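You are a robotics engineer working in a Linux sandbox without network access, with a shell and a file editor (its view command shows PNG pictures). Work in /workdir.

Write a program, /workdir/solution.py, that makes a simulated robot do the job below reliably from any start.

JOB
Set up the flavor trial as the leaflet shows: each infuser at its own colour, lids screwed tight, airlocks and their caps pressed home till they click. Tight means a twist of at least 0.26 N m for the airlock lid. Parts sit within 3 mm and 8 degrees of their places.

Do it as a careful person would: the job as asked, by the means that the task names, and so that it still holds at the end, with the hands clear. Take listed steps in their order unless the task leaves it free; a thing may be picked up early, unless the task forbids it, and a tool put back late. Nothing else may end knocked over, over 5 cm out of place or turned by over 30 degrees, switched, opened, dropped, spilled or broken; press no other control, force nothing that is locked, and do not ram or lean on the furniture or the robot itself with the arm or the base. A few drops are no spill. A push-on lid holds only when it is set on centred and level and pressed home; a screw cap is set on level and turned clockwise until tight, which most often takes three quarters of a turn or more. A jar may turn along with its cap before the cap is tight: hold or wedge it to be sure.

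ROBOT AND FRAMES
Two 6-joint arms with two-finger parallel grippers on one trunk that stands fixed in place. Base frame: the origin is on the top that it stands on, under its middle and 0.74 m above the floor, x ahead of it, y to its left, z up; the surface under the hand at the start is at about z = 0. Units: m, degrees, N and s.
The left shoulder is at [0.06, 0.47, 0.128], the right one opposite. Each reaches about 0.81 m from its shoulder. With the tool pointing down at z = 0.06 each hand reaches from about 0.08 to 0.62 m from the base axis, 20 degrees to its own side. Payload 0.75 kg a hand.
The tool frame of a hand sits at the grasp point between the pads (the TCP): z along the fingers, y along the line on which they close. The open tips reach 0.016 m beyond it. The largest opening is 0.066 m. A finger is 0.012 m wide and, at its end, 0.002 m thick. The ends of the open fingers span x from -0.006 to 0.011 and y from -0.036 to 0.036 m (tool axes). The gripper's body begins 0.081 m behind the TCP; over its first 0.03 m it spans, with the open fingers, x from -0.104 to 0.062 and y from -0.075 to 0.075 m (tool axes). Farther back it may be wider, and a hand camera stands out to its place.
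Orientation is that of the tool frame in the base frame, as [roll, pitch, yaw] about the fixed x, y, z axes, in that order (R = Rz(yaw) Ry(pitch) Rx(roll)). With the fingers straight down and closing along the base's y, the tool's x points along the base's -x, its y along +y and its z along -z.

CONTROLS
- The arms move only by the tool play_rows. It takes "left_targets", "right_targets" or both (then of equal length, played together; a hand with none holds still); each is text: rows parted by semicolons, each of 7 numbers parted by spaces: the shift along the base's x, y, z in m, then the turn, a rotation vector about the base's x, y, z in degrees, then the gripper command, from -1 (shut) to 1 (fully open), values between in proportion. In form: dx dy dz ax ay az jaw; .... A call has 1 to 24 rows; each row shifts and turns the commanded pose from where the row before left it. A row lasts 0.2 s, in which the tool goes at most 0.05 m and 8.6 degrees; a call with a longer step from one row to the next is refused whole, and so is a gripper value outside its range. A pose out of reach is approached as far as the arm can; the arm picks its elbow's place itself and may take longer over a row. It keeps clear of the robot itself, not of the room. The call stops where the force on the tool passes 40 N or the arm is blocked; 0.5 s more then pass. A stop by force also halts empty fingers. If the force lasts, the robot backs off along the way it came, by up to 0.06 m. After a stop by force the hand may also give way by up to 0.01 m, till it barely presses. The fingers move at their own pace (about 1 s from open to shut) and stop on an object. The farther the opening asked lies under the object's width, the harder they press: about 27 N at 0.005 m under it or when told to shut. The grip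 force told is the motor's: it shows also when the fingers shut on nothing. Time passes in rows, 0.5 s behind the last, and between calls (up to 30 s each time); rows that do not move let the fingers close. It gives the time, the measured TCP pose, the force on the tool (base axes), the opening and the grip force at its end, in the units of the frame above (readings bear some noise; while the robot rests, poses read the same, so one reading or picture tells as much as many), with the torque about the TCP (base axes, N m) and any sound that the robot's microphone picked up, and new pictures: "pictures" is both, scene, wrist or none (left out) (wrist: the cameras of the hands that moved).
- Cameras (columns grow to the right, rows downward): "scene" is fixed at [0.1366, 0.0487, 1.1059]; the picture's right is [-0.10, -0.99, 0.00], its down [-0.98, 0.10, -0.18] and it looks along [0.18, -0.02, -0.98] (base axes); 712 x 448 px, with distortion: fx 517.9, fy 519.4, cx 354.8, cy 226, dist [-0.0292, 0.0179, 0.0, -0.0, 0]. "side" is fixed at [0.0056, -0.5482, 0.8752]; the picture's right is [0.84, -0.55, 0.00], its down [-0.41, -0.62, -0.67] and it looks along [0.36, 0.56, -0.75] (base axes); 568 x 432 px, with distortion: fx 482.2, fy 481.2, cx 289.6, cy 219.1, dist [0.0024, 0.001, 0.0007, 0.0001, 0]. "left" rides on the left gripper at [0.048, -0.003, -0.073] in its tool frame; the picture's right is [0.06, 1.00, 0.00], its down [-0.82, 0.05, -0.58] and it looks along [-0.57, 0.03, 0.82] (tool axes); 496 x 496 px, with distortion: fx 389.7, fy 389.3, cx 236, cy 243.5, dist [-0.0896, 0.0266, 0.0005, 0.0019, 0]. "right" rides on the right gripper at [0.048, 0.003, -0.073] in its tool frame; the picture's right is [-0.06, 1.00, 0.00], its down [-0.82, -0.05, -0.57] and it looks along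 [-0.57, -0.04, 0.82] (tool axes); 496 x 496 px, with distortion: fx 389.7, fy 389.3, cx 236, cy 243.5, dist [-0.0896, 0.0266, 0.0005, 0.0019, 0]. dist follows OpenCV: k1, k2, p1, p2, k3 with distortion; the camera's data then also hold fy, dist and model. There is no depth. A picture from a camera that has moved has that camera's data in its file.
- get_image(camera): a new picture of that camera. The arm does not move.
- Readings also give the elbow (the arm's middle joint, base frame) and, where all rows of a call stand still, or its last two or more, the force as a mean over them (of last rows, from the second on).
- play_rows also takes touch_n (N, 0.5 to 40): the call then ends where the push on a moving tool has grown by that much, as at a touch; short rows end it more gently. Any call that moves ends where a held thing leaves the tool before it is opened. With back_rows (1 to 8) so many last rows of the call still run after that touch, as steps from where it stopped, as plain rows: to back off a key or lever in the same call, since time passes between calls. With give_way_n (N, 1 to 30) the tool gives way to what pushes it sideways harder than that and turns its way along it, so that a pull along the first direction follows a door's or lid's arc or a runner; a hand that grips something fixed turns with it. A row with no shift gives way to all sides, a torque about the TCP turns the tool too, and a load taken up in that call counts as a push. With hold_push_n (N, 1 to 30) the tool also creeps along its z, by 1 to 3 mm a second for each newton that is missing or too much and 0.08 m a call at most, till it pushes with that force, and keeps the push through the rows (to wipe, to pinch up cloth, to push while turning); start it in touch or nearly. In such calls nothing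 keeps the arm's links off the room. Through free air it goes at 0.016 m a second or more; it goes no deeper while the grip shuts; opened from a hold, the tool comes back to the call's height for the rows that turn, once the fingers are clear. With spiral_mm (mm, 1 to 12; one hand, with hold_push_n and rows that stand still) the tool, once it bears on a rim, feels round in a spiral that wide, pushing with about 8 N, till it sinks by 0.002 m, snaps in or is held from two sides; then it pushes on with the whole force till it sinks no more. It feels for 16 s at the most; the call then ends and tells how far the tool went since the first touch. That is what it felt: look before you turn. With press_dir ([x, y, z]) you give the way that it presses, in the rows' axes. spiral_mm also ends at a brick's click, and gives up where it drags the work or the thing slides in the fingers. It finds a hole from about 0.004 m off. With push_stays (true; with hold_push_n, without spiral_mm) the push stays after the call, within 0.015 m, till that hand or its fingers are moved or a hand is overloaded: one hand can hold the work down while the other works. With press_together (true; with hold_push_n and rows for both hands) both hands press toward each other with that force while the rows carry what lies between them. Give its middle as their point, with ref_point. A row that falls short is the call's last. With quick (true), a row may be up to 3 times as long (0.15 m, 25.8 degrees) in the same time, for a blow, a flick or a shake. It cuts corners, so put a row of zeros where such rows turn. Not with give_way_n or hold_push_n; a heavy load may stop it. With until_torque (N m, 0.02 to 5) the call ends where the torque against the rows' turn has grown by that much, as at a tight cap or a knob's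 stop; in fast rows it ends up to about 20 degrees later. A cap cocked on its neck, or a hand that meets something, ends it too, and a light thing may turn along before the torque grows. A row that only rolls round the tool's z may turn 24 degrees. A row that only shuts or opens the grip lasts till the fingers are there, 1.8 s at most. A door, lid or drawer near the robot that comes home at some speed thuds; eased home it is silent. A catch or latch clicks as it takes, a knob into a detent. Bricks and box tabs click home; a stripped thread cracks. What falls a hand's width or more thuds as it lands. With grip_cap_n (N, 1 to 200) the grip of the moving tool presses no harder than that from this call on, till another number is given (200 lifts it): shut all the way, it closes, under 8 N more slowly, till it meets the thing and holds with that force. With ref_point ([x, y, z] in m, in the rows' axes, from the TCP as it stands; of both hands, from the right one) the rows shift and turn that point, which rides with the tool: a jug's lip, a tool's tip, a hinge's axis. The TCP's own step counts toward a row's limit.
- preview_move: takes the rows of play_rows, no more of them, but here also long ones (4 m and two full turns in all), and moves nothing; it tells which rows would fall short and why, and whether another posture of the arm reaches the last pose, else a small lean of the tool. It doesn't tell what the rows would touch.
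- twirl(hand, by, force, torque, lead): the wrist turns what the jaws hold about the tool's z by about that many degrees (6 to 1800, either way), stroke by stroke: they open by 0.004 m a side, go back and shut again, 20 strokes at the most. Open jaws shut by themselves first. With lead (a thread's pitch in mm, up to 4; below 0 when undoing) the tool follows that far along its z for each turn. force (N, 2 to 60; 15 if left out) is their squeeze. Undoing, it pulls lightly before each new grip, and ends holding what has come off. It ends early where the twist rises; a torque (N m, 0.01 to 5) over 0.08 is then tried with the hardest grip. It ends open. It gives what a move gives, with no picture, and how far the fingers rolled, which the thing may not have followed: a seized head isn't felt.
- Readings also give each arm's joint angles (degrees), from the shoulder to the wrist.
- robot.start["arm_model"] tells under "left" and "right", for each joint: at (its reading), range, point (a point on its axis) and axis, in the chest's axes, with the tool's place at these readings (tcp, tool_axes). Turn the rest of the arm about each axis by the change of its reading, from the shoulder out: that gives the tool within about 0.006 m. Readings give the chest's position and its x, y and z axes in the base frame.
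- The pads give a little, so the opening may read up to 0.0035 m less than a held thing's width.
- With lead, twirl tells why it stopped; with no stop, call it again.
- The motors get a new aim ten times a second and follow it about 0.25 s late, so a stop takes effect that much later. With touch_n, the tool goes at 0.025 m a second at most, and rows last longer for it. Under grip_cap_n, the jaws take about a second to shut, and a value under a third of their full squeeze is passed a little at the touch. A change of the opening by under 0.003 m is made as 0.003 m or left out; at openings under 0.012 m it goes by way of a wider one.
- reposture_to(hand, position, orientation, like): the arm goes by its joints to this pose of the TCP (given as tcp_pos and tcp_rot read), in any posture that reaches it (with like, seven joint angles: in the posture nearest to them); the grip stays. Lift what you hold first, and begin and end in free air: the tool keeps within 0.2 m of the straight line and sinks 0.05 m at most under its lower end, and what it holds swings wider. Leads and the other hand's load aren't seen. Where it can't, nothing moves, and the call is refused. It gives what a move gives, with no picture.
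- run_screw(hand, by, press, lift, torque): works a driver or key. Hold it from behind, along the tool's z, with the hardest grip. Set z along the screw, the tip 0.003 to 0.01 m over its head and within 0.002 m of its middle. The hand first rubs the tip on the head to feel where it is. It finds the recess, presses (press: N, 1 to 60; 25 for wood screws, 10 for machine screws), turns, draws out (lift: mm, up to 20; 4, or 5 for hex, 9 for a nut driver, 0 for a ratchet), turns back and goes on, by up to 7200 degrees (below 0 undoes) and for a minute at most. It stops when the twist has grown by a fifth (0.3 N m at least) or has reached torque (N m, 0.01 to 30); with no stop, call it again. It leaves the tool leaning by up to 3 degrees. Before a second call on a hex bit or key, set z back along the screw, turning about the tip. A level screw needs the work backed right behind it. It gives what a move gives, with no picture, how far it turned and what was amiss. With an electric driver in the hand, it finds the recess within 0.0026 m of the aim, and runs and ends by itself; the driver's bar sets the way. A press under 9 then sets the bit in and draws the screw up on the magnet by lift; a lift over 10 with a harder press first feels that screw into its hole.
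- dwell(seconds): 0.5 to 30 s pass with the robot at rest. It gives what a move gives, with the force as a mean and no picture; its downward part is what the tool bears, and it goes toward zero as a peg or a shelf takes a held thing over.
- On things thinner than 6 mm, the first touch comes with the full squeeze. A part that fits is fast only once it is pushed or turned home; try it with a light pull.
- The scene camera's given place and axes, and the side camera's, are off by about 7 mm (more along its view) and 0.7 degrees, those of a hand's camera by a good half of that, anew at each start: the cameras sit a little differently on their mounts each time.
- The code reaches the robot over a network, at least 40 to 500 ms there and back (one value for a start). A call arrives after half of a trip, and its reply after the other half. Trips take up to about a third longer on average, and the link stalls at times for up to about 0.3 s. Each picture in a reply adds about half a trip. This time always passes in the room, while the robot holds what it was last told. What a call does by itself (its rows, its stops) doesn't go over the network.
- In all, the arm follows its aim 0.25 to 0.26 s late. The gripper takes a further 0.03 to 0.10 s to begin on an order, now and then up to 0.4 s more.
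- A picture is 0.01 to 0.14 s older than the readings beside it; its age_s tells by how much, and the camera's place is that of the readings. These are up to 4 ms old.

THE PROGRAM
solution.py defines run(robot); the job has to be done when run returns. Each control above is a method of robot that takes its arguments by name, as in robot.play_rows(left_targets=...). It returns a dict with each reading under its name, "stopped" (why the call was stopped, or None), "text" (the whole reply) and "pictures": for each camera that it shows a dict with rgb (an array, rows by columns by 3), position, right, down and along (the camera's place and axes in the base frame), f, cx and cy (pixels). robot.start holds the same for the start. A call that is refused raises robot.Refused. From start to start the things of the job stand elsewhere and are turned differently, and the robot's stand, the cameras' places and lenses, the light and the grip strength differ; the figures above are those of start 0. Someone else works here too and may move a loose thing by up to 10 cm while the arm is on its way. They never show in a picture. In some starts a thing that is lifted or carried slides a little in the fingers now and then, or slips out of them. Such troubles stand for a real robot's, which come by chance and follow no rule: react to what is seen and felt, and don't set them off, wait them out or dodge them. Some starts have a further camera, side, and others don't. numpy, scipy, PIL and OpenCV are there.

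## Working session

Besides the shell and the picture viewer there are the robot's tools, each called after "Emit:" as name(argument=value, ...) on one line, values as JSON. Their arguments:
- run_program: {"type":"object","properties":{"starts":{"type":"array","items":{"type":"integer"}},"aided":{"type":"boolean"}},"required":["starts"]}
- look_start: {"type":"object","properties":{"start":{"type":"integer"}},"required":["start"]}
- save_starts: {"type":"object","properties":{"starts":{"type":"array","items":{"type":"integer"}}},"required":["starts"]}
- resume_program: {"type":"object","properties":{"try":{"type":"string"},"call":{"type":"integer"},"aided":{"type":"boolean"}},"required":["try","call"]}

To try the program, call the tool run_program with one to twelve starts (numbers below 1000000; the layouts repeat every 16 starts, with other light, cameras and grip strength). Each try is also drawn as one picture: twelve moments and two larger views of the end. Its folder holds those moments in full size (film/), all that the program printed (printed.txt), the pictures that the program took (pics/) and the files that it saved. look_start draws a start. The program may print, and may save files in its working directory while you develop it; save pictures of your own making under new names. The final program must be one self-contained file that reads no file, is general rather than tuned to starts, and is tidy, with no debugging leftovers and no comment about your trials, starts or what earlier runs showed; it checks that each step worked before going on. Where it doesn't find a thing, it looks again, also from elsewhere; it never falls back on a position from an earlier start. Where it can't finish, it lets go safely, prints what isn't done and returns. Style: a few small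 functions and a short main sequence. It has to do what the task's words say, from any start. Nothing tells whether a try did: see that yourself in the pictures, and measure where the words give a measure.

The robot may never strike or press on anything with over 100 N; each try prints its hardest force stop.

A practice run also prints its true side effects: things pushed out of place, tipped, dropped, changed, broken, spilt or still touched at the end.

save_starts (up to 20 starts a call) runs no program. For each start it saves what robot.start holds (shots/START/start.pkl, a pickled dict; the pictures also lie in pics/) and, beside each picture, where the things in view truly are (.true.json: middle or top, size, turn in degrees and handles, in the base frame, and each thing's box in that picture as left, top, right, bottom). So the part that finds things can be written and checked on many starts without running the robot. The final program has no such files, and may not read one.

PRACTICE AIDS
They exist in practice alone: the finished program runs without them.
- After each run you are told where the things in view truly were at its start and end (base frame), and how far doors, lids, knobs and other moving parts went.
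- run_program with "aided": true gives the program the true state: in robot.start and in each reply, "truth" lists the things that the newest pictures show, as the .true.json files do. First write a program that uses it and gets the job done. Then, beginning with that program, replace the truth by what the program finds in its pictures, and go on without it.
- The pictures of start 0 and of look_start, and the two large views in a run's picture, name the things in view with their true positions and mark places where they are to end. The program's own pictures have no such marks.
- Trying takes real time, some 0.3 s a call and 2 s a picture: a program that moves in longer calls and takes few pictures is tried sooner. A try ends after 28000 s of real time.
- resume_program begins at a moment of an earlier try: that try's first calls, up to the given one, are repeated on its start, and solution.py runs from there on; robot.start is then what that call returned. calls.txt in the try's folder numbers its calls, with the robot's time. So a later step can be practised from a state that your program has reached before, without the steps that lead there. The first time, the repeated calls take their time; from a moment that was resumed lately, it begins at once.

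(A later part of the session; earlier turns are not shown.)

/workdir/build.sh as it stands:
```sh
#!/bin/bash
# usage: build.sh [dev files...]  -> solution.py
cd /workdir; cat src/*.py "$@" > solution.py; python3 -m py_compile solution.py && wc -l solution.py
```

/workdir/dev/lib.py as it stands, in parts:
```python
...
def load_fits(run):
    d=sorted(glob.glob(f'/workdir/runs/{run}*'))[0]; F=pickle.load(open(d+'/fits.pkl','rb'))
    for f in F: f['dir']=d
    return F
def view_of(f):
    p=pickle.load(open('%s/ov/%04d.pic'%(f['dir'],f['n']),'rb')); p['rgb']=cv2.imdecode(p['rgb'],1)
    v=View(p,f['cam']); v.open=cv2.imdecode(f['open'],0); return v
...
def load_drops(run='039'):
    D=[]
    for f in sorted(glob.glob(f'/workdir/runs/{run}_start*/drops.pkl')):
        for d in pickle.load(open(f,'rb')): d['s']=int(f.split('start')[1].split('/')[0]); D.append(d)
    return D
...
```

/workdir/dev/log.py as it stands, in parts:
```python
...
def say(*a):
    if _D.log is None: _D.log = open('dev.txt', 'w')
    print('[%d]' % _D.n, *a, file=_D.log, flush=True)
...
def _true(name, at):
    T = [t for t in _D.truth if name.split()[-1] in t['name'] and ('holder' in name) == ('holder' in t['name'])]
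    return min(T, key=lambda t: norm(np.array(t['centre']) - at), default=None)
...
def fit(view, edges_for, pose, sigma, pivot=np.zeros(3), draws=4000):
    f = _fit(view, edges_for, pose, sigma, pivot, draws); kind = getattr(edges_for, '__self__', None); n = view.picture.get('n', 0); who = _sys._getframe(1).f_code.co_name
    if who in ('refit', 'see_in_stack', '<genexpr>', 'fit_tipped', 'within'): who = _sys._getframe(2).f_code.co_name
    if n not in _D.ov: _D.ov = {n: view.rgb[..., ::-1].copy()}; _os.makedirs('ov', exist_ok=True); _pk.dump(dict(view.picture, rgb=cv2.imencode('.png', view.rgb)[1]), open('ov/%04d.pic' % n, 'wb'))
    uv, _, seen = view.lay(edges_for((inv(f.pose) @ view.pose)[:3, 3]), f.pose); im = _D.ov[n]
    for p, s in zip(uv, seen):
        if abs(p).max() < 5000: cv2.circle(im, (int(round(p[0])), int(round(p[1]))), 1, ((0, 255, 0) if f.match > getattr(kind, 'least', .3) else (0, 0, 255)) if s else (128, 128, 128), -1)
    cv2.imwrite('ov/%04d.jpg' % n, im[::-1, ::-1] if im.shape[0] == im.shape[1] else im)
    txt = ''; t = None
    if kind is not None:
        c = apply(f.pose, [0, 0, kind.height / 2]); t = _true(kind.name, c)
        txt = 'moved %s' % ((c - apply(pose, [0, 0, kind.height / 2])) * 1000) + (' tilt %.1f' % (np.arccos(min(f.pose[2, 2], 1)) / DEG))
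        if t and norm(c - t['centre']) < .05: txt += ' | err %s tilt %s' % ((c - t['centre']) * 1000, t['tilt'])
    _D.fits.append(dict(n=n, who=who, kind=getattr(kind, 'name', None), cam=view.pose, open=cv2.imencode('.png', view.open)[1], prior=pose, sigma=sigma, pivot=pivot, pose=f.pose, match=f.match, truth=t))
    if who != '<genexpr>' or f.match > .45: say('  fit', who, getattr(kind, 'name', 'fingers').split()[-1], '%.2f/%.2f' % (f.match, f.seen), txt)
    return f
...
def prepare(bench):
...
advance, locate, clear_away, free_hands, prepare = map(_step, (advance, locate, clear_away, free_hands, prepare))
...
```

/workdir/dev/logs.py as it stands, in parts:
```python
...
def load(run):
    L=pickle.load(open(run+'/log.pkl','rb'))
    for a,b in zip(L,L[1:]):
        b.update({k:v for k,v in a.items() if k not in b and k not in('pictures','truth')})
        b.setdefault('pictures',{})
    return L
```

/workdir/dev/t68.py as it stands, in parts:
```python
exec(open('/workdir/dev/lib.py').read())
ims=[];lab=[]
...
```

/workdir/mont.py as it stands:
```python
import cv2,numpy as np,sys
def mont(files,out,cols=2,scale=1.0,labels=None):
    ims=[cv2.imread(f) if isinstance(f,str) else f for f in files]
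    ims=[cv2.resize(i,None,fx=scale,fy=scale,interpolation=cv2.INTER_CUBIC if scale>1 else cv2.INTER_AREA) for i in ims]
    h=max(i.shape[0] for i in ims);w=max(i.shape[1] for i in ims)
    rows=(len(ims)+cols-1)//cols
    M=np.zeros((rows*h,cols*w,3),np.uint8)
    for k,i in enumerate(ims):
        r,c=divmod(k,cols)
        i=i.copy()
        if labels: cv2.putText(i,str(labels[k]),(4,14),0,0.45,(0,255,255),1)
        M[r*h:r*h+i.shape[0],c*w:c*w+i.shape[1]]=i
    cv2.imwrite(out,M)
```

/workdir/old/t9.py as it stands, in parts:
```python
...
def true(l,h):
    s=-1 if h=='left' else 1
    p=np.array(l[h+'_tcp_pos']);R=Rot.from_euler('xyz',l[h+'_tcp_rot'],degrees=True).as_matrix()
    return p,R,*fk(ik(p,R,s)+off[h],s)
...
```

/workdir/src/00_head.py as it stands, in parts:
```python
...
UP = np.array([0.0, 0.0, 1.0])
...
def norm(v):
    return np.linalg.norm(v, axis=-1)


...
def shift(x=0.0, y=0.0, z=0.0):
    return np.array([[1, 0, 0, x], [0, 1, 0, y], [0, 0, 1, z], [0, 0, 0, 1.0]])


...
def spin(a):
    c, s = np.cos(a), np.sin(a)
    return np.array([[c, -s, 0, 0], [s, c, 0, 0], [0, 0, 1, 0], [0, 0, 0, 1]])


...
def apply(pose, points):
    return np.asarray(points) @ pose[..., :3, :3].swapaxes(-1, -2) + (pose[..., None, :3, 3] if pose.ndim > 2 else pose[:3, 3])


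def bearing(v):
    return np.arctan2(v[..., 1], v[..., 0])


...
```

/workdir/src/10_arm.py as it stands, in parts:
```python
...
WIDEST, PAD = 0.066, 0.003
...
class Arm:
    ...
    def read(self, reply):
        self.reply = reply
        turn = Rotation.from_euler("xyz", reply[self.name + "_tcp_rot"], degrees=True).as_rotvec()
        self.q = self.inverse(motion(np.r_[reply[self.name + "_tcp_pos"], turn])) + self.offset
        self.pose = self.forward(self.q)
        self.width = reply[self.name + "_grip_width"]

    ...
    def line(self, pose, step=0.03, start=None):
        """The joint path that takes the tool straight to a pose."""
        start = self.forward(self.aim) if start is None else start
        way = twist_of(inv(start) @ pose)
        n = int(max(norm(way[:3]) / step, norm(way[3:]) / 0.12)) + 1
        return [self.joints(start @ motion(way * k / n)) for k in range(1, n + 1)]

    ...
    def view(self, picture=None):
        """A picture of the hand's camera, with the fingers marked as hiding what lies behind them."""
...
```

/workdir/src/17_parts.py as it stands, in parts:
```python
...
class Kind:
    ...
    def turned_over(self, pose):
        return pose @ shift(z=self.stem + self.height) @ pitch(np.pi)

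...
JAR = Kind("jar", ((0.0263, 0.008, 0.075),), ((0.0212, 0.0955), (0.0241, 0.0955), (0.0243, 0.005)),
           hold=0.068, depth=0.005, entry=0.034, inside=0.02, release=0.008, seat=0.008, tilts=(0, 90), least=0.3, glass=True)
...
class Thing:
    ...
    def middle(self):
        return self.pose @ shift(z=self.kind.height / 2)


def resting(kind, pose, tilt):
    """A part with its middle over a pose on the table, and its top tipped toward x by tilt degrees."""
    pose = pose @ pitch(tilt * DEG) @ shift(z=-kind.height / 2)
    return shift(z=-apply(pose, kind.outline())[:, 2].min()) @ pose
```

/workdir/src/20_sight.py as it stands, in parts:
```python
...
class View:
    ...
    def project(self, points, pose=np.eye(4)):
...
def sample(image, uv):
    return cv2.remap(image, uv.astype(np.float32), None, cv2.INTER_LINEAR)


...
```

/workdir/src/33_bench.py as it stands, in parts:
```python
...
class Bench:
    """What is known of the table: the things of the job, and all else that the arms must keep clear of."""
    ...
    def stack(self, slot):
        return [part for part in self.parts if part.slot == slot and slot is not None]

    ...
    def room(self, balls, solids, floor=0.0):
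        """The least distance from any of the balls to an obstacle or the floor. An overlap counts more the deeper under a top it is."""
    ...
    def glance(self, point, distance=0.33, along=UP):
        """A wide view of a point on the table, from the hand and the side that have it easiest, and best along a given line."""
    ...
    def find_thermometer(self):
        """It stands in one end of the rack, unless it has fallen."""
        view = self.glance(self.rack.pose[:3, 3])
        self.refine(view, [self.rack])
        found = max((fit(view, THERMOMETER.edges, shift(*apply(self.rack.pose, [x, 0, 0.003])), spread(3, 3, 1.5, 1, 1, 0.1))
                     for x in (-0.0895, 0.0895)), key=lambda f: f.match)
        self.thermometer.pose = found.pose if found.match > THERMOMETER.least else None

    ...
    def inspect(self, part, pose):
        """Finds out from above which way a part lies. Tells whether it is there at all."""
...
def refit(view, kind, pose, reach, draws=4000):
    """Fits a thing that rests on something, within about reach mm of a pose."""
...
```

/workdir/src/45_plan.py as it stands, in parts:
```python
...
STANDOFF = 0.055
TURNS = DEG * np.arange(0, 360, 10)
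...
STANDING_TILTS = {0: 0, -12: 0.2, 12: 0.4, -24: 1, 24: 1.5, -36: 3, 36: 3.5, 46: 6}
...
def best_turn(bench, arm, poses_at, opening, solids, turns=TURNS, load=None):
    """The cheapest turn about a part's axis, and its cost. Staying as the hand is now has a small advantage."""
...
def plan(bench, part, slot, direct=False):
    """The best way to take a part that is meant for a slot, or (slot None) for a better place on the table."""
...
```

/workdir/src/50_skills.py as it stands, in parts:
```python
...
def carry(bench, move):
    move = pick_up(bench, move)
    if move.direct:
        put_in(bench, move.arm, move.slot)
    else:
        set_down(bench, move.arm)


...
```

View /workdir/v/a.png

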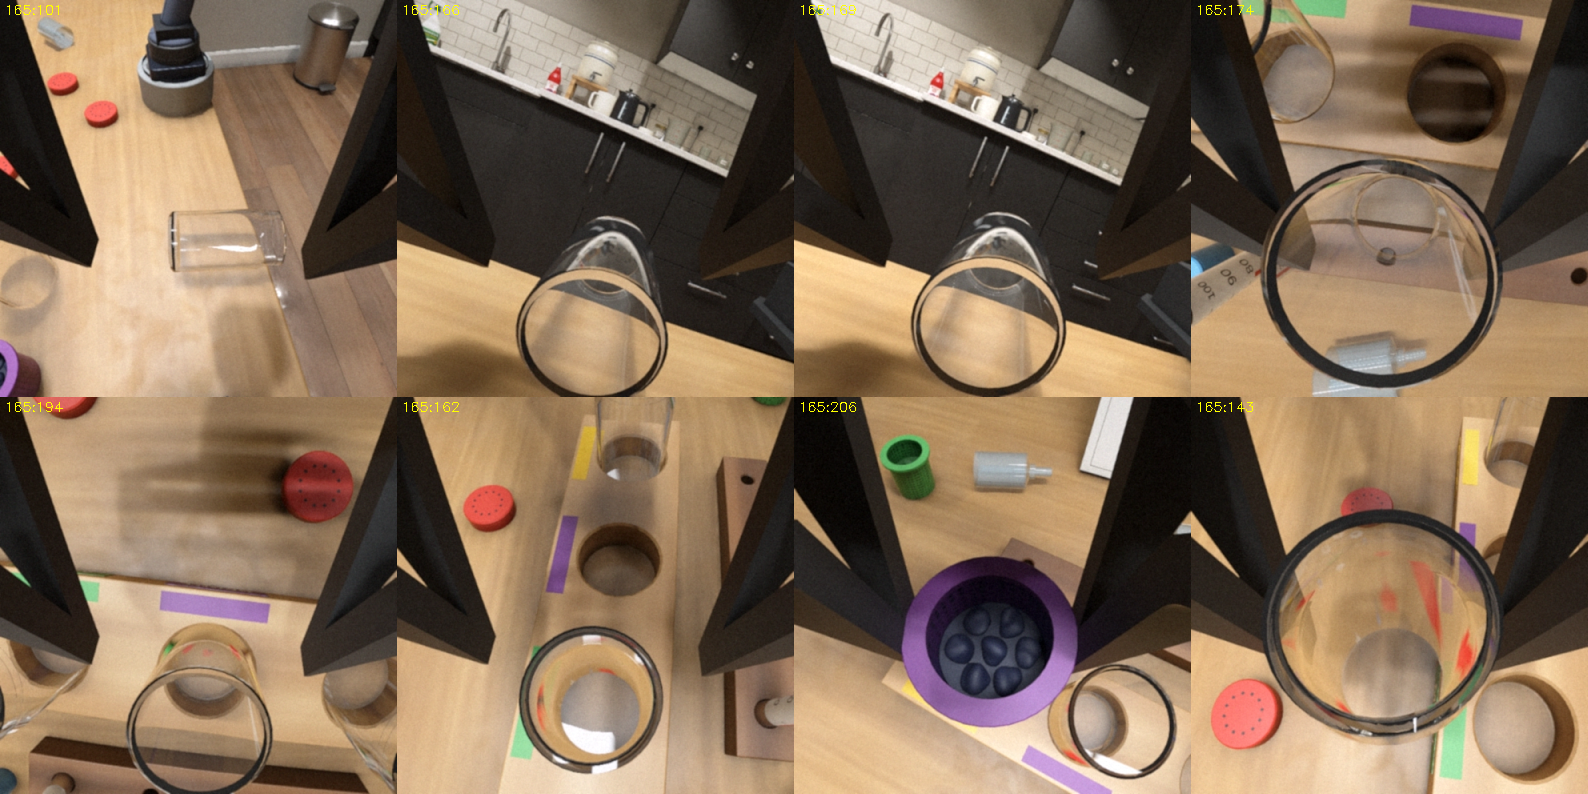

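```bash
cd /workdir && cat > dev/t69.py <<'E'
exec(open('/workdir/dev/lib.py').read())
J=[]
for d in sorted(glob.glob('/workdir/runs/04[0-9]_start*')+glob.glob('/workdir/runs/05*_start*')):
    try: F=pickle.load(open(d+'/fits.pkl','rb'))
    except Exception: continue
    by={}
    for f in F:
        if f['kind']=='jar' and f['who'] in ('inspect','examine','<genexpr>'): by.setdefault(f['n'],[]).append(f)
    for n,G in by.items():
        L=[f for f in G if f['truth'] and 60<f['truth']['tilt']<120 and abs(f['pose'][2,2])<.4 and norm(apply(f['pose'],[0,0,.048])-f['truth']['centre'])<.025]
        if L:
            f=dict(max(L,key=lambda f:f['match']),dir=d,side=len(G)>4); J.append(f)
pickle.dump(J,open('/workdir/dev/lying_jars.pkl','wb'))
print(len(J),sum(f['side'] for f in J),J[0]['truth'])
ims=[];lab=[]
for f in J:
    if f['side']:
        v=view_of(f); uv=v.project([[0,0,0],[0,0,.0955]],f['pose']); c=uv.mean(0); a=np.degrees(bearing(uv[1]-uv[0])); s=240/norm(uv[1]-uv[0])
        M=cv2.getRotationMatrix2D((float(c[0]),float(c[1])),float(a),float(s)); M[:,2]+=np.array([160,110])-c
        ims.append(cv2.warpAffine(v.rgb[...,::-1],M,(320,220),flags=cv2.INTER_CUBIC)); lab.append('%s:%d %.2f'%(f['dir'][-12:].replace('start','').strip('/'),f['n'],f['match']))
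mont(ims,'v/a.png',cols=4,labels=lab)
print([ (d['s'],d.keys()) for d in load_drops()[:1]], [d['s'] for d in load_drops() if 'jar' in str(d.get('kind',''))])
E
timeout 550 python3 dev/t69.py
```

```text
18 6 {'name': 'trial jar', 'centre': [0.224, -0.012, 0.027], 'size': [0.053, 0.053, 0.095], 'yaw': 167.0, 'tilt': 90, 'foot_top_z': [-0.004, 0.058]}
[(32, dict_keys(['kind', 'look', 'truth', 't_ov', 'first', 'ov', 'close', 'known', 'here', 's']))] [32, 32, 35, 36, 36, 38, 38]
```

View /workdir/v/a.png

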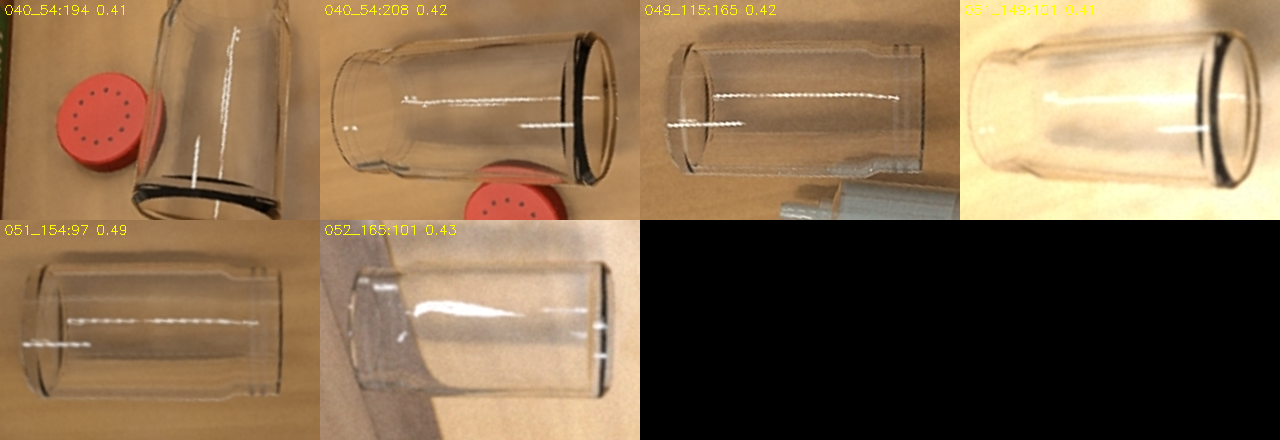

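```bash
cd /workdir; cat > dev/t70.py <<'E'
exec(open('/workdir/dev/lib.py').read())
J=[f for f in pickle.load(open('/workdir/dev/lying_jars.pkl','rb')) if f['side']]
ims=[];lab=[]
for f,flip in ((J[2],0),(J[4],0),(J[3],1),(J[5],1)):
    v=view_of(f); P=f['pose']
    if flip: P=refit(v,JAR,JAR.turned_over(P),3).pose
    eye=(inv(P)@v.pose)[:3,3]; Q=P@spin(bearing(eye)+np.pi/2)
    z,r=np.meshgrid(np.arange(-.012,.108,.00018),np.arange(-.034,.034,.00018))
    im=sample(v.rgb,v.project(np.stack([r,0*r,z],-1),Q))[...,::-1].copy()
    for zz in range(0,100,10): cv2.putText(im,str(zz),(int((zz+12)/.18)-8,372),0,.4,(255,0,0)); cv2.line(im,(int((zz+12)/.18),350),(int((zz+12)/.18),360),(255,0,0))
    for rr in (-26.3,-24,-21,21,24,26.3): cv2.line(im,(640,int((rr+34)/.18)),(666,int((rr+34)/.18)),(255,0,0))
    ims.append(im); lab.append('%s eye %s'%(f['dir'][-3:],(np.array([norm(eye[:2]),eye[2]])*1000).round()))
mont(ims,'v/a.png',cols=2,labels=lab)
E
timeout 200 python3 dev/t70.py
```

```text
(no output)
```

View /workdir/v/a.png

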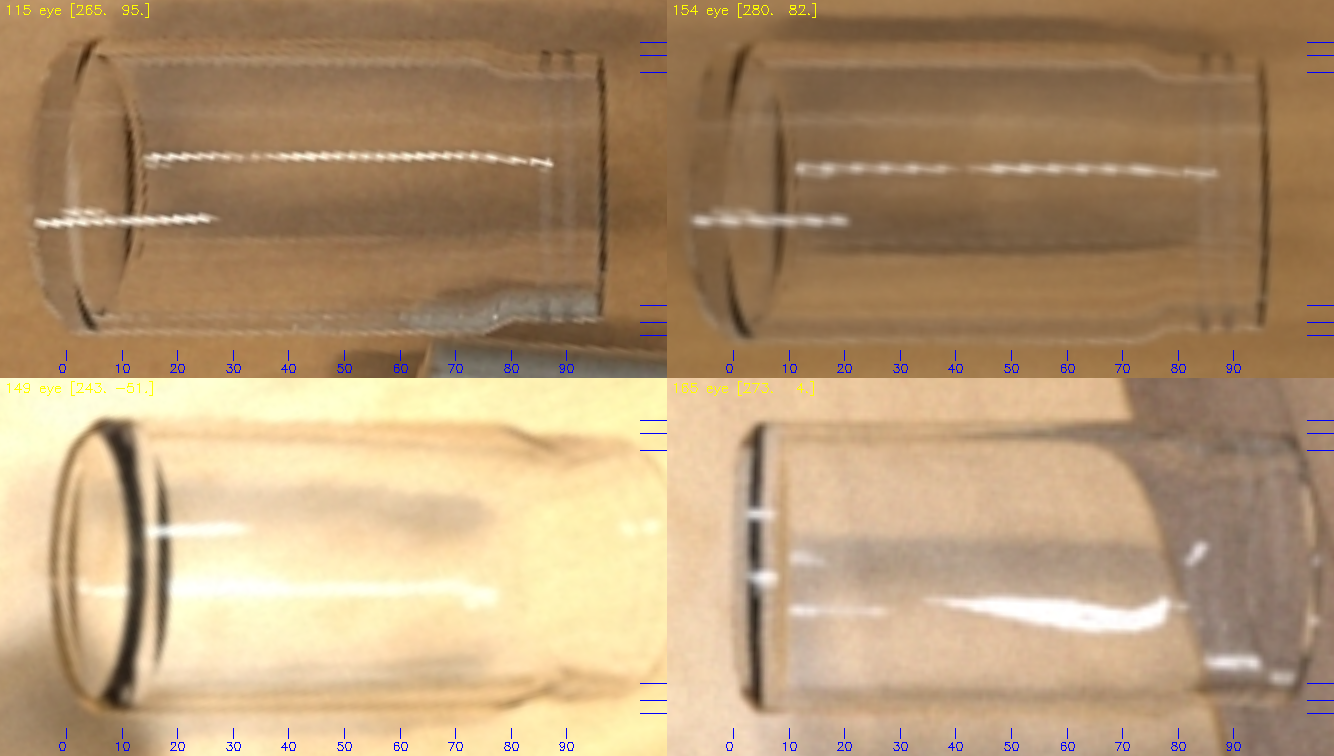

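```bash
cd /workdir && cat > dev/x7.py <<'E'
# ---- experiment: lay the jars on their sides, look at them, seat half of them upside down
_S = []
def _keep(tag, view, pose):
    t = _true('jar', apply(pose, [0, 0, .048]))
    _S.append(dict(tag=tag, pic=dict(view.picture, rgb=cv2.imencode('.png', view.rgb)[1], cam=view.pose, open=cv2.imencode('.png', view.open)[1]), pose=pose, truth=t))
    _pk.dump(_S, open('jars.pkl', 'wb'))
def _lay(bench, arm, rng):
    solids = bench.solids(); opts = []
    for _ in range(400):
        p = np.array([rng.uniform(.1, .52), rng.uniform(-.1, .42), .02])
        if bench.room((p[None], np.zeros(1)), solids, -1) < .062: continue
        rest = resting(JAR, shift(*p[:2]) @ spin(rng.uniform(0, 6.28)), 90)
        cost, turn = best_turn(bench, arm, lambda t: [rest @ spin(t) @ arm.grasp @ shift(z=-z) for z in (0, STANDOFF)], WIDEST, solids, TURNS[::18])
        if cost < 2: return rest @ spin(turn)
        if turn is not None: opts.append((cost, rest @ spin(turn)))
    return min(opts, key=lambda o: o[0])[1]
def _run(robot):
    global plan_stop, examine_hook
    bench = Bench(robot); rng = np.random.default_rng(int(robot.start['pictures']['scene']['rgb'].sum()))
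    prepare(bench); bench.find_thermometer(); keep = dict(STANDING_TILTS); stop = plan_stop; ex = Bench.examine
    for k, part in enumerate(p for p in bench.parts if p.kind is JAR):
        try:
            Bench.examine = ex
            STANDING_TILTS.clear(); STANDING_TILTS.update({-36: 0, 46: 1}); plan_stop = lambda b, a: _lay(b, a, rng)
            bench.inspect(part, part.pose); carry(bench, plan(bench, part, None))
            STANDING_TILTS.update(keep); plan_stop = stop; true = part.pose
            for along in (UP, spin(rng.uniform(0, 3.14))[:3, 0], true[:3, 2], np.cross(UP, true[:3, 2])):
                _keep('side', bench.glance(part.middle()[:3, 3], .2346, 3 * along), true)
            wrong = rng.random() < .6; part.pose = JAR.turned_over(true) if wrong else true
            def examine(s, view, p, reach, either_way=False):
                r = ex(s, view, p, reach)
                if r: _keep('near' if either_way else 'far', view, JAR.turned_over(p.pose) if wrong else p.pose); _S[-1]['wrong'] = wrong
                return r
            Bench.examine = examine
            cs = globals()['check_seat']
            def seat(view, p): _keep('seat', view, JAR.turned_over(p.pose) if wrong else p.pose); _S[-1]['wrong'] = wrong; _pk.dump(_S, open('jars.pkl', 'wb'))
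            globals()['check_seat'] = seat
            try:
                for _ in range(3):
                    if part.slot is None: carry(bench, plan(bench, part, k))
            finally: globals()['check_seat'] = cs
        except Exception as e:
            say('FAILED', repr(e)); STANDING_TILTS.update(keep); plan_stop = stop
            with suppress(Exception): free_hands(bench)
    print(len(_S), 'pictures')
E
./build.sh dev/log.py dev/x7.py
```

```text
1658 solution.py
```

Emit:
run_program(starts=[176,177,178,179,181,182,183,185,187,188], aided=true)

```text
start 176: the program ran to its end; ended at 479 s after 275 calls; force stops 0; side effects: none; picture: runs/053_start176/film.png
truly, at the start (base frame, m): jar holder middle [0.33, 0.04, 0.017], turned -90.0 degrees; trial jar middle [0.13, 0.026, 0.048], turned -160.0 degrees; ginger infuser middle [0.456, 0.291, 0.024], turned 6.0 degrees; airlock bell middle [0.479, -0.149, 0.019], turned 88.0 degrees; trial jar middle [0.384, 0.421, 0.048], turned -169.0 degrees; berry infuser middle [0.279, 0.444, 0.024], turned 23.0 degrees; airlock bell middle [0.524, -0.013, 0.019], turned 76.0 degrees; trial jar middle [0.489, 0.406, 0.048], turned -41.0 degrees; mint infuser middle [0.343, 0.323, 0.024], turned -74.0 degrees; airlock bell middle [0.092, -0.085, 0.019], turned 157.0 degrees; stick thermometer middle [0.455, -0.05, 0.067], turned -90.0 degrees; airlock lid middle [0.232, -0.248, 0.011], turned 132.0 degrees; airlock body middle [0.407, 0.162, 0.018], turned -157.0 degrees; airlock cap middle [0.235, 0.197, 0.006], turned 169.0 degrees; airlock lid middle [0.337, -0.193, 0.011], turned -29.0 degrees; airlock body middle [0.484, 0.2, 0.018], turned 142.0 degrees
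truly, at the end (base frame, m): jar holder middle [0.331, 0.039, 0.017], turned -90.0 degrees; trial jar middle [0.334, -0.033, 0.056], turned -57.0 degrees; ginger infuser middle [0.456, 0.291, 0.024], turned 6.0 degrees; airlock bell middle [0.479, -0.149, 0.019], turned 88.0 degrees; trial jar middle [0.334, 0.063, 0.056], turned 19.0 degrees; berry infuser middle [0.279, 0.444, 0.024], turned 23.0 degrees; airlock bell middle [0.524, -0.013, 0.019], turned 76.0 degrees; trial jar middle [0.334, 0.157, 0.056], turned -70.0 degrees; mint infuser middle [0.343, 0.323, 0.024], turned -74.0 degrees; airlock bell middle [0.092, -0.085, 0.019], turned 157.0 degrees; stick thermometer middle [0.455, -0.05, 0.067], turned -90.0 degrees; airlock lid middle [0.232, -0.248, 0.011], turned 132.0 degrees; airlock body middle [0.407, 0.162, 0.018], turned -157.0 degrees; airlock cap middle [0.235, 0.197, 0.006], turned 169.0 degrees; airlock lid middle [0.337, -0.193, 0.011], turned -29.0 degrees; airlock body middle [0.484, 0.2, 0.018], turned 142.0 degrees
23 pictures

start 177: the program ran to its end; ended at 324 s after 160 calls; force stops 1, the hardest at 43 N; side effects: none; picture: runs/053_start177/film.png
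truly, at the start (base frame, m): jar holder middle [0.315, -0.015, 0.017], turned -86.0 degrees; trial jar middle [0.149, 0.249, 0.048], turned -17.0 degrees; ginger infuser middle [0.465, 0.281, 0.024], turned -133.0 degrees; airlock bell middle [0.337, -0.379, 0.019], turned -133.0 degrees; trial jar middle [0.286, 0.253, 0.048], turned 98.0 degrees; berry infuser middle [0.188, 0.358, 0.024], turned -174.0 degrees; airlock bell middle [0.279, -0.304, 0.019], turned -22.0 degrees; trial jar middle [0.384, 0.24, 0.048], turned -78.0 degrees; mint infuser middle [0.287, 0.351, 0.024], turned -90.0 degrees; airlock bell middle [0.45, -0.264, 0.019], turned -107.0 degrees; stick thermometer middle [0.405, -0.1, 0.067], turned -90.0 degrees; airlock lid middle [0.178, -0.232, 0.011], turned 15.0 degrees; airlock body middle [0.476, 0.148, 0.018], turned -61.0 degrees; airlock cap middle [0.112, 0.1, 0.006], turned 139.0 degrees; airlock lid middle [0.305, -0.238, 0.011], turned -90.0 degrees; airlock body middle [0.488, -0.069, 0.018], turned -17.0 degrees
truly, at the end (base frame, m): 
6 pictures

start 178: the program ran to its end; ended at 694 s after 542 calls; force stops 0; side effects: none; picture: runs/053_start178/film.png
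truly, at the start (base frame, m): jar holder middle [0.33, -0.01, 0.017], turned -90.0 degrees; trial jar middle [0.139, 0.095, 0.048], turned 88.0 degrees; ginger infuser middle [0.517, 0.303, 0.024], turned 111.0 degrees; airlock bell middle [0.404, -0.053, 0.019], turned 117.0 degrees; trial jar middle [0.172, 0.298, 0.048], turned 62.0 degrees; berry infuser middle [0.368, 0.28, 0.024], turned -164.0 degrees; airlock bell middle [0.544, -0.291, 0.019], turned -175.0 degrees; trial jar middle [0.458, 0.216, 0.048], turned 141.0 degrees; mint infuser middle [0.38, 0.382, 0.024], turned 104.0 degrees; airlock bell middle [0.271, -0.35, 0.019], turned -154.0 degrees; stick thermometer middle [0.455, -0.1, 0.067], turned -90.0 degrees; airlock lid middle [0.22, -0.245, 0.011], turned -75.0 degrees; airlock body middle [0.487, -0.188, 0.018], turned 87.0 degrees; airlock cap middle [0.231, -0.014, 0.006], turned -95.0 degrees; airlock lid middle [0.356, -0.23, 0.011], turned -71.0 degrees; airlock body middle [0.275, 0.28, 0.018], turned 93.0 degrees
truly, at the end (base frame, m): 
20 pictures

start 179: the program ran to its end; ended at 499 s after 290 calls; force stops 0; side effects: none; picture: runs/053_start179/film.png
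truly, at the start (base frame, m): jar holder middle [0.277, 0.012, 0.017], turned 89.0 degrees; trial jar middle [0.188, 0.253, 0.048], turned -95.0 degrees; ginger infuser middle [0.391, 0.359, 0.024], turned -97.0 degrees; airlock bell middle [0.202, -0.12, 0.019], turned -112.0 degrees; trial jar middle [0.567, 0.199, 0.048], turned 136.0 degrees; berry infuser middle [0.202, 0.359, 0.024], turned 80.0 degrees; airlock bell middle [0.384, -0.335, 0.019], turned -156.0 degrees; trial jar middle [0.387, 0.192, 0.048], turned 56.0 degrees; mint infuser middle [0.293, 0.265, 0.024], turned -116.0 degrees; airlock bell middle [0.503, -0.072, 0.019], turned -129.0 degrees; stick thermometer middle [0.388, -0.083, 0.067], turned -101.0 degrees; airlock lid middle [0.178, -0.302, 0.011], turned 70.0 degrees; airlock body middle [0.477, 0.243, 0.018], turned -176.0 degrees; airlock cap middle [0.124, 0.043, 0.006], turned -60.0 degrees; airlock lid middle [0.285, -0.235, 0.011], turned -41.0 degrees; airlock body middle [0.137, 0.146, 0.018], turned 102.0 degrees
truly, at the end (base frame, m): jar holder middle [0.277, 0.012, 0.017], turned 89.0 degrees; trial jar middle [0.272, -0.011, 0.056], turned -2.0 degrees; ginger infuser middle [0.391, 0.357, 0.024], turned -99.0 degrees; airlock bell middle [0.202, -0.12, 0.019], turned -112.0 degrees; trial jar middle [0.275, 0.084, 0.056], turned 62.0 degrees; berry infuser middle [0.202, 0.359, 0.024], turned 80.0 degrees; airlock bell middle [0.384, -0.335, 0.019], turned -156.0 degrees; trial jar middle [0.27, -0.106, 0.056], turned -66.0 degrees; mint infuser middle [0.293, 0.265, 0.024], turned -116.0 degrees; airlock bell middle [0.503, -0.072, 0.019], turned -129.0 degrees; stick thermometer middle [0.388, -0.083, 0.067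], turned -101.0 degrees; airlock lid middle [0.178, -0.302, 0.011], turned 70.0 degrees; airlock body middle [0.477, 0.243, 0.018], turned -176.0 degrees; airlock cap middle [0.124, 0.043, 0.006], turned -60.0 degrees; airlock lid middle [0.285, -0.235, 0.011], turned -41.0 degrees; airlock body middle [0.137, 0.146, 0.018], turned 102.0 degrees
23 pictures

start 181: the program ran to its end; ended at 343 s after 227 calls; force stops 0; side effects: none; picture: runs/053_start181/film.png
truly, at the start (base frame, m): jar holder middle [0.325, 0.024, 0.017], turned -95.0 degrees; trial jar middle [0.281, 0.271, 0.048], turned 16.0 degrees; ginger infuser middle [0.51, 0.406, 0.024], turned -179.0 degrees; airlock bell middle [0.582, -0.334, 0.019], turned 178.0 degrees; trial jar middle [0.064, 0.26, 0.048], turned -54.0 degrees; berry infuser middle [0.175, 0.33, 0.024], turned -79.0 degrees; airlock bell middle [0.29, -0.35, 0.019], turned -145.0 degrees; trial jar middle [0.172, 0.245, 0.048], turned -88.0 degrees; mint infuser middle [0.49, 0.281, 0.024], turned 171.0 degrees; airlock bell middle [0.44, -0.107, 0.019], turned -106.0 degrees; stick thermometer middle [0.42, -0.047, 0.067], turned -94.0 degrees; airlock lid middle [0.281, -0.204, 0.011], turned -94.0 degrees; airlock body middle [0.512, 0.01, 0.018], turned 40.0 degrees; airlock cap middle [0.221, 0.11, 0.006], turned 168.0 degrees; airlock lid middle [0.365, -0.192, 0.011], turned -86.0 degrees; airlock body middle [0.533, 0.186, 0.018], turned -136.0 degrees
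truly, at the end (base frame, m): jar holder middle [0.324, 0.025, 0.017], turned -95.0 degrees; trial jar middle [0.242, 0.382, 0.027], turned -13.0 degrees; ginger infuser middle [0.51, 0.406, 0.024], turned -179.0 degrees; airlock bell middle [0.582, -0.334, 0.019], turned 178.0 degrees; trial jar middle [0.321, -0.048, 0.056], turned -146.0 degrees; berry infuser middle [0.175, 0.33, 0.024], turned -79.0 degrees; airlock bell middle [0.29, -0.35, 0.019], turned -145.0 degrees; trial jar middle [0.33, 0.047, 0.056], turned -118.0 degrees; mint infuser middle [0.49, 0.281, 0.024], turned 171.0 degrees; airlock bell middle [0.44, -0.107, 0.019], turned -106.0 degrees; stick thermometer middle [0.42, -0.047, 0.067], turned -94.0 degrees; airlock lid middle [0.281, -0.204, 0.011], turned -94.0 degrees; airlock body middle [0.512, 0.01, 0.018], turned 40.0 degrees; airlock cap middle [0.221, 0.11, 0.006], turned 168.0 degrees; airlock lid middle [0.365, -0.192, 0.011], turned -86.0 degrees; airlock body middle [0.533, 0.186, 0.018], turned -136.0 degrees
14 pictures

start 182: the program ran to its end; ended at 470 s after 298 calls; force stops 0; side effects: none; picture: runs/053_start182/film.png
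truly, at the start (base frame, m): jar holder middle [0.37, 0.013, 0.017], turned -90.0 degrees; trial jar middle [0.127, 0.222, 0.048], turned 154.0 degrees; ginger infuser middle [0.495, 0.329, 0.024], turned 55.0 degrees; airlock bell middle [0.28, -0.12, 0.019], turned -124.0 degrees; trial jar middle [0.264, 0.468, 0.048], turned 89.0 degrees; berry infuser middle [0.234, 0.286, 0.024], turned -51.0 degrees; airlock bell middle [0.452, -0.275, 0.019], turned -162.0 degrees; trial jar middle [0.502, 0.214, 0.048], turned -93.0 degrees; mint infuser middle [0.392, 0.299, 0.024], turned -39.0 degrees; airlock bell middle [0.4, -0.247, 0.019], turned 143.0 degrees; stick thermometer middle [0.473, -0.073, 0.067], turned -97.0 degrees; airlock lid middle [0.171, -0.154, 0.011], turned -153.0 degrees; airlock body middle [0.315, 0.238, 0.018], turned -6.0 degrees; airlock cap middle [0.258, 0.155, 0.006], turned -83.0 degrees; airlock lid middle [0.276, -0.238, 0.011], turned -179.0 degrees; airlock body middle [0.49, -0.206, 0.018], turned -63.0 degrees
truly, at the end (base frame, m): jar holder middle [0.37, 0.013, 0.017], turned -91.0 degrees; trial jar middle [0.372, -0.059, 0.056], turned -15.0 degrees; ginger infuser middle [0.495, 0.329, 0.024], turned 55.0 degrees; airlock bell middle [0.28, -0.12, 0.019], turned -124.0 degrees; trial jar middle [0.375, 0.131, 0.056], turned 141.0 degrees; berry infuser middle [0.234, 0.286, 0.024], turned -51.0 degrees; airlock bell middle [0.452, -0.275, 0.019], turned -162.0 degrees; trial jar middle [0.154, -0.06, 0.027], turned 110.0 degrees; mint infuser middle [0.392, 0.299, 0.024], turned -39.0 degrees; airlock bell middle [0.4, -0.247, 0.019], turned 143.0 degrees; stick thermometer middle [0.473, -0.073, 0.067], turned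 -97.0 degrees; airlock lid middle [0.171, -0.154, 0.011], turned -153.0 degrees; airlock body middle [0.315, 0.238, 0.018], turned -6.0 degrees; airlock cap middle [0.258, 0.155, 0.006], turned -83.0 degrees; airlock lid middle [0.276, -0.238, 0.011], turned -179.0 degrees; airlock body middle [0.49, -0.206, 0.018], turned -63.0 degrees
20 pictures

start 183: the program ran to its end; ended at 436 s after 244 calls; force stops 0; side effects: none; picture: runs/053_start183/film.png
truly, at the start (base frame, m): jar holder middle [0.335, 0.007, 0.017], turned -90.0 degrees; trial jar middle [0.076, 0.213, 0.048], turned -156.0 degrees; ginger infuser middle [0.483, 0.378, 0.024], turned 29.0 degrees; airlock bell middle [0.465, -0.34, 0.019], turned -33.0 degrees; trial jar middle [0.227, 0.419, 0.048], turned 15.0 degrees; berry infuser middle [0.138, 0.306, 0.024], turned -101.0 degrees; airlock bell middle [0.412, -0.284, 0.019], turned -67.0 degrees; trial jar middle [0.48, 0.156, 0.048], turned -66.0 degrees; mint infuser middle [0.268, 0.33, 0.024], turned 93.0 degrees; airlock bell middle [0.154, -0.116, 0.019], turned -102.0 degrees; stick thermometer middle [0.473, -0.107, 0.067], turned -89.0 degrees; airlock lid middle [0.204, -0.222, 0.011], turned -111.0 degrees; airlock body middle [0.418, -0.029, 0.026], turned 25.0 degrees; airlock cap middle [0.238, 0.262, 0.006], turned 163.0 degrees; airlock lid middle [0.34, -0.24, 0.011], turned 48.0 degrees; airlock body middle [0.368, 0.278, 0.018], turned -144.0 degrees
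truly, at the end (base frame, m): jar holder middle [0.335, 0.007, 0.017], turned -90.0 degrees; trial jar middle [0.339, -0.066, 0.056], turned 66.0 degrees; ginger infuser middle [0.483, 0.378, 0.024], turned 29.0 degrees; airlock bell middle [0.465, -0.34, 0.019], turned -33.0 degrees; trial jar middle [0.338, 0.125, 0.056], turned -95.0 degrees; berry infuser middle [0.138, 0.306, 0.024], turned -101.0 degrees; airlock bell middle [0.412, -0.284, 0.019], turned -67.0 degrees; trial jar middle [0.502, 0.163, 0.027], turned 43.0 degrees; mint infuser middle [0.268, 0.33, 0.024], turned 93.0 degrees; airlock bell middle [0.154, -0.116, 0.019], turned -102.0 degrees; stick thermometer middle [0.473, -0.107, 0.067], turned -89.0 degrees; airlock lid middle [0.204, -0.222, 0.011], turned -111.0 degrees; airlock body middle [0.418, -0.029, 0.026], turned 25.0 degrees; airlock cap middle [0.238, 0.262, 0.006], turned 163.0 degrees; airlock lid middle [0.34, -0.24, 0.011], turned 48.0 degrees; airlock body middle [0.368, 0.278, 0.018], turned -144.0 degrees
18 pictures

start 185: the program ran to its end; ended at 502 s after 261 calls; force stops 0; side effects: none; picture: runs/053_start185/film.png
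truly, at the start (base frame, m): jar holder middle [0.28, -0.01, 0.017], turned -90.0 degrees; trial jar middle [0.162, 0.219, 0.048], turned 166.0 degrees; ginger infuser middle [0.389, 0.414, 0.024], turned 64.0 degrees; airlock bell middle [0.481, -0.311, 0.019], turned 141.0 degrees; trial jar middle [0.063, 0.223, 0.048], turned 109.0 degrees; berry infuser middle [0.268, 0.331, 0.024], turned -98.0 degrees; airlock bell middle [0.337, -0.347, 0.019], turned 121.0 degrees; trial jar middle [0.431, 0.211, 0.048], turned 179.0 degrees; mint infuser middle [0.349, 0.229, 0.024], turned 45.0 degrees; airlock bell middle [0.359, -0.193, 0.019], turned -38.0 degrees; stick thermometer middle [0.373, -0.094, 0.067], turned -86.0 degrees; airlock lid middle [0.106, -0.272, 0.011], turned -106.0 degrees; airlock body middle [0.461, -0.225, 0.018], turned 63.0 degrees; airlock cap middle [0.128, 0.129, 0.006], turned 86.0 degrees; airlock lid middle [0.36, -0.275, 0.011], turned -111.0 degrees; airlock body middle [0.252, 0.201, 0.018], turned 166.0 degrees
truly, at the end (base frame, m): jar holder middle [0.28, -0.01, 0.017], turned -90.0 degrees; trial jar middle [0.284, -0.082, 0.056], turned -55.0 degrees; ginger infuser middle [0.389, 0.414, 0.024], turned 64.0 degrees; airlock bell middle [0.481, -0.311, 0.019], turned 141.0 degrees; trial jar middle [0.283, 0.013, 0.056], turned 31.0 degrees; berry infuser middle [0.268, 0.331, 0.024], turned -98.0 degrees; airlock bell middle [0.337, -0.347, 0.019], turned 121.0 degrees; trial jar middle [0.285, 0.109, 0.056], turned -48.0 degrees; mint infuser middle [0.349, 0.229, 0.024], turned 45.0 degrees; airlock bell middle [0.359, -0.193, 0.019], turned -38.0 degrees; stick thermometer middle [0.372, -0.094, 0.067], turned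 -86.0 degrees; airlock lid middle [0.106, -0.272, 0.011], turned -106.0 degrees; airlock body middle [0.461, -0.225, 0.018], turned 63.0 degrees; airlock cap middle [0.128, 0.129, 0.006], turned 86.0 degrees; airlock lid middle [0.36, -0.275, 0.011], turned -111.0 degrees; airlock body middle [0.252, 0.201, 0.018], turned 166.0 degrees
21 pictures

start 187: the program ran to its end; ended at 426 s after 300 calls; force stops 0; side effects: none; picture: runs/053_start187/film.png
truly, at the start (base frame, m): jar holder middle [0.28, -0.01, 0.017], turned -90.0 degrees; trial jar middle [0.189, -0.09, 0.048], turned -112.0 degrees; ginger infuser middle [0.523, 0.257, 0.024], turned -47.0 degrees; airlock bell middle [0.178, -0.182, 0.019], turned -142.0 degrees; trial jar middle [0.37, 0.31, 0.048], turned -4.0 degrees; berry infuser middle [0.139, 0.33, 0.024], turned 22.0 degrees; airlock bell middle [0.355, -0.137, 0.019], turned 59.0 degrees; trial jar middle [0.385, 0.194, 0.048], turned -32.0 degrees; mint infuser middle [0.294, 0.24, 0.024], turned -154.0 degrees; airlock bell middle [0.469, -0.085, 0.019], turned -45.0 degrees; stick thermometer middle [0.405, -0.1, 0.067], turned -90.0 degrees; airlock lid middle [0.075, -0.164, 0.011], turned 87.0 degrees; airlock body middle [0.362, 0.031, 0.018], turned 162.0 degrees; airlock cap middle [0.136, 0.121, 0.006], turned -71.0 degrees; airlock lid middle [0.17, -0.262, 0.011], turned 118.0 degrees; airlock body middle [0.464, 0.109, 0.018], turned -151.0 degrees
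truly, at the end (base frame, m): jar holder middle [0.28, -0.01, 0.017], turned -90.0 degrees; trial jar middle [0.115, -0.147, 0.027], turned -30.0 degrees; ginger infuser middle [0.523, 0.257, 0.024], turned -47.0 degrees; airlock bell middle [0.188, -0.208, 0.019], turned -129.0 degrees; trial jar middle [0.112, 0.203, 0.027], turned -82.0 degrees; berry infuser middle [0.139, 0.33, 0.024], turned 22.0 degrees; airlock bell middle [0.355, -0.137, 0.019], turned 59.0 degrees; trial jar middle [0.283, 0.108, 0.056], turned -25.0 degrees; mint infuser middle [0.294, 0.24, 0.024], turned -154.0 degrees; airlock bell middle [0.469, -0.085, 0.019], turned -45.0 degrees; stick thermometer middle [0.405, -0.1, 0.067], turned -90.0 degrees; airlock lid middle [0.036, -0.153, 0.011], turned 72.0 degrees; airlock body middle [0.362, 0.031, 0.018], turned 162.0 degrees; airlock cap middle [0.136, 0.121, 0.006], turned -71.0 degrees; airlock lid middle [0.17, -0.262, 0.011], turned 118.0 degrees; airlock body middle [0.464, 0.109, 0.018], turned -151.0 degrees
14 pictures

start 188: the program ran to its end; ended at 287 s after 160 calls; force stops 1, the hardest at 60 N; side effects: none; picture: runs/053_start188/film.png
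truly, at the start (base frame, m): jar holder middle [0.291, -0.011, 0.017], turned -90.0 degrees; trial jar middle [0.111, 0.317, 0.048], turned 90.0 degrees; ginger infuser middle [0.371, 0.258, 0.024], turned -18.0 degrees; airlock bell middle [0.192, -0.193, 0.019], turned -38.0 degrees; trial jar middle [0.098, 0.193, 0.048], turned -2.0 degrees; berry infuser middle [0.234, 0.373, 0.024], turned -11.0 degrees; airlock bell middle [0.09, -0.271, 0.019], turned -167.0 degrees; trial jar middle [0.185, 0.224, 0.048], turned -102.0 degrees; mint infuser middle [0.386, 0.388, 0.024], turned -152.0 degrees; airlock bell middle [0.201, -0.367, 0.019], turned -73.0 degrees; stick thermometer middle [0.389, -0.045, 0.067], turned -91.0 degrees; airlock lid middle [0.055, -0.134, 0.011], turned 95.0 degrees; airlock body middle [0.476, 0.134, 0.018], turned -13.0 degrees; airlock cap middle [0.105, 0.006, 0.006], turned 6.0 degrees; airlock lid middle [0.31, -0.263, 0.011], turned -109.0 degrees; airlock body middle [0.475, 0.248, 0.018], turned -124.0 degrees
truly, at the end (base frame, m): jar holder middle [0.291, -0.011, 0.017], turned -90.0 degrees; trial jar middle [0.097, 0.184, 0.048], turned 81.0 degrees; ginger infuser middle [0.371, 0.258, 0.024], turned -18.0 degrees; airlock bell middle [0.192, -0.193, 0.019], turned -38.0 degrees; trial jar middle [0.041, 0.271, 0.048], turned -2.0 degrees; berry infuser middle [0.234, 0.373, 0.024], turned -11.0 degrees; airlock bell middle [0.09, -0.271, 0.019], turned -167.0 degrees; trial jar middle [0.293, 0.106, 0.056], turned -165.0 degrees; mint infuser middle [0.386, 0.388, 0.024], turned -152.0 degrees; airlock bell middle [0.201, -0.367, 0.019], turned -73.0 degrees; stick thermometer middle [0.389, -0.045, 0.067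], turned -91.0 degrees; airlock lid middle [0.055, -0.134, 0.011], turned 95.0 degrees; airlock body middle [0.476, 0.134, 0.018], turned -13.0 degrees; airlock cap middle [0.105, 0.006, 0.006], turned 6.0 degrees; airlock lid middle [0.31, -0.263, 0.011], turned -109.0 degrees; airlock body middle [0.475, 0.248, 0.018], turned -124.0 degrees
7 pictures
```

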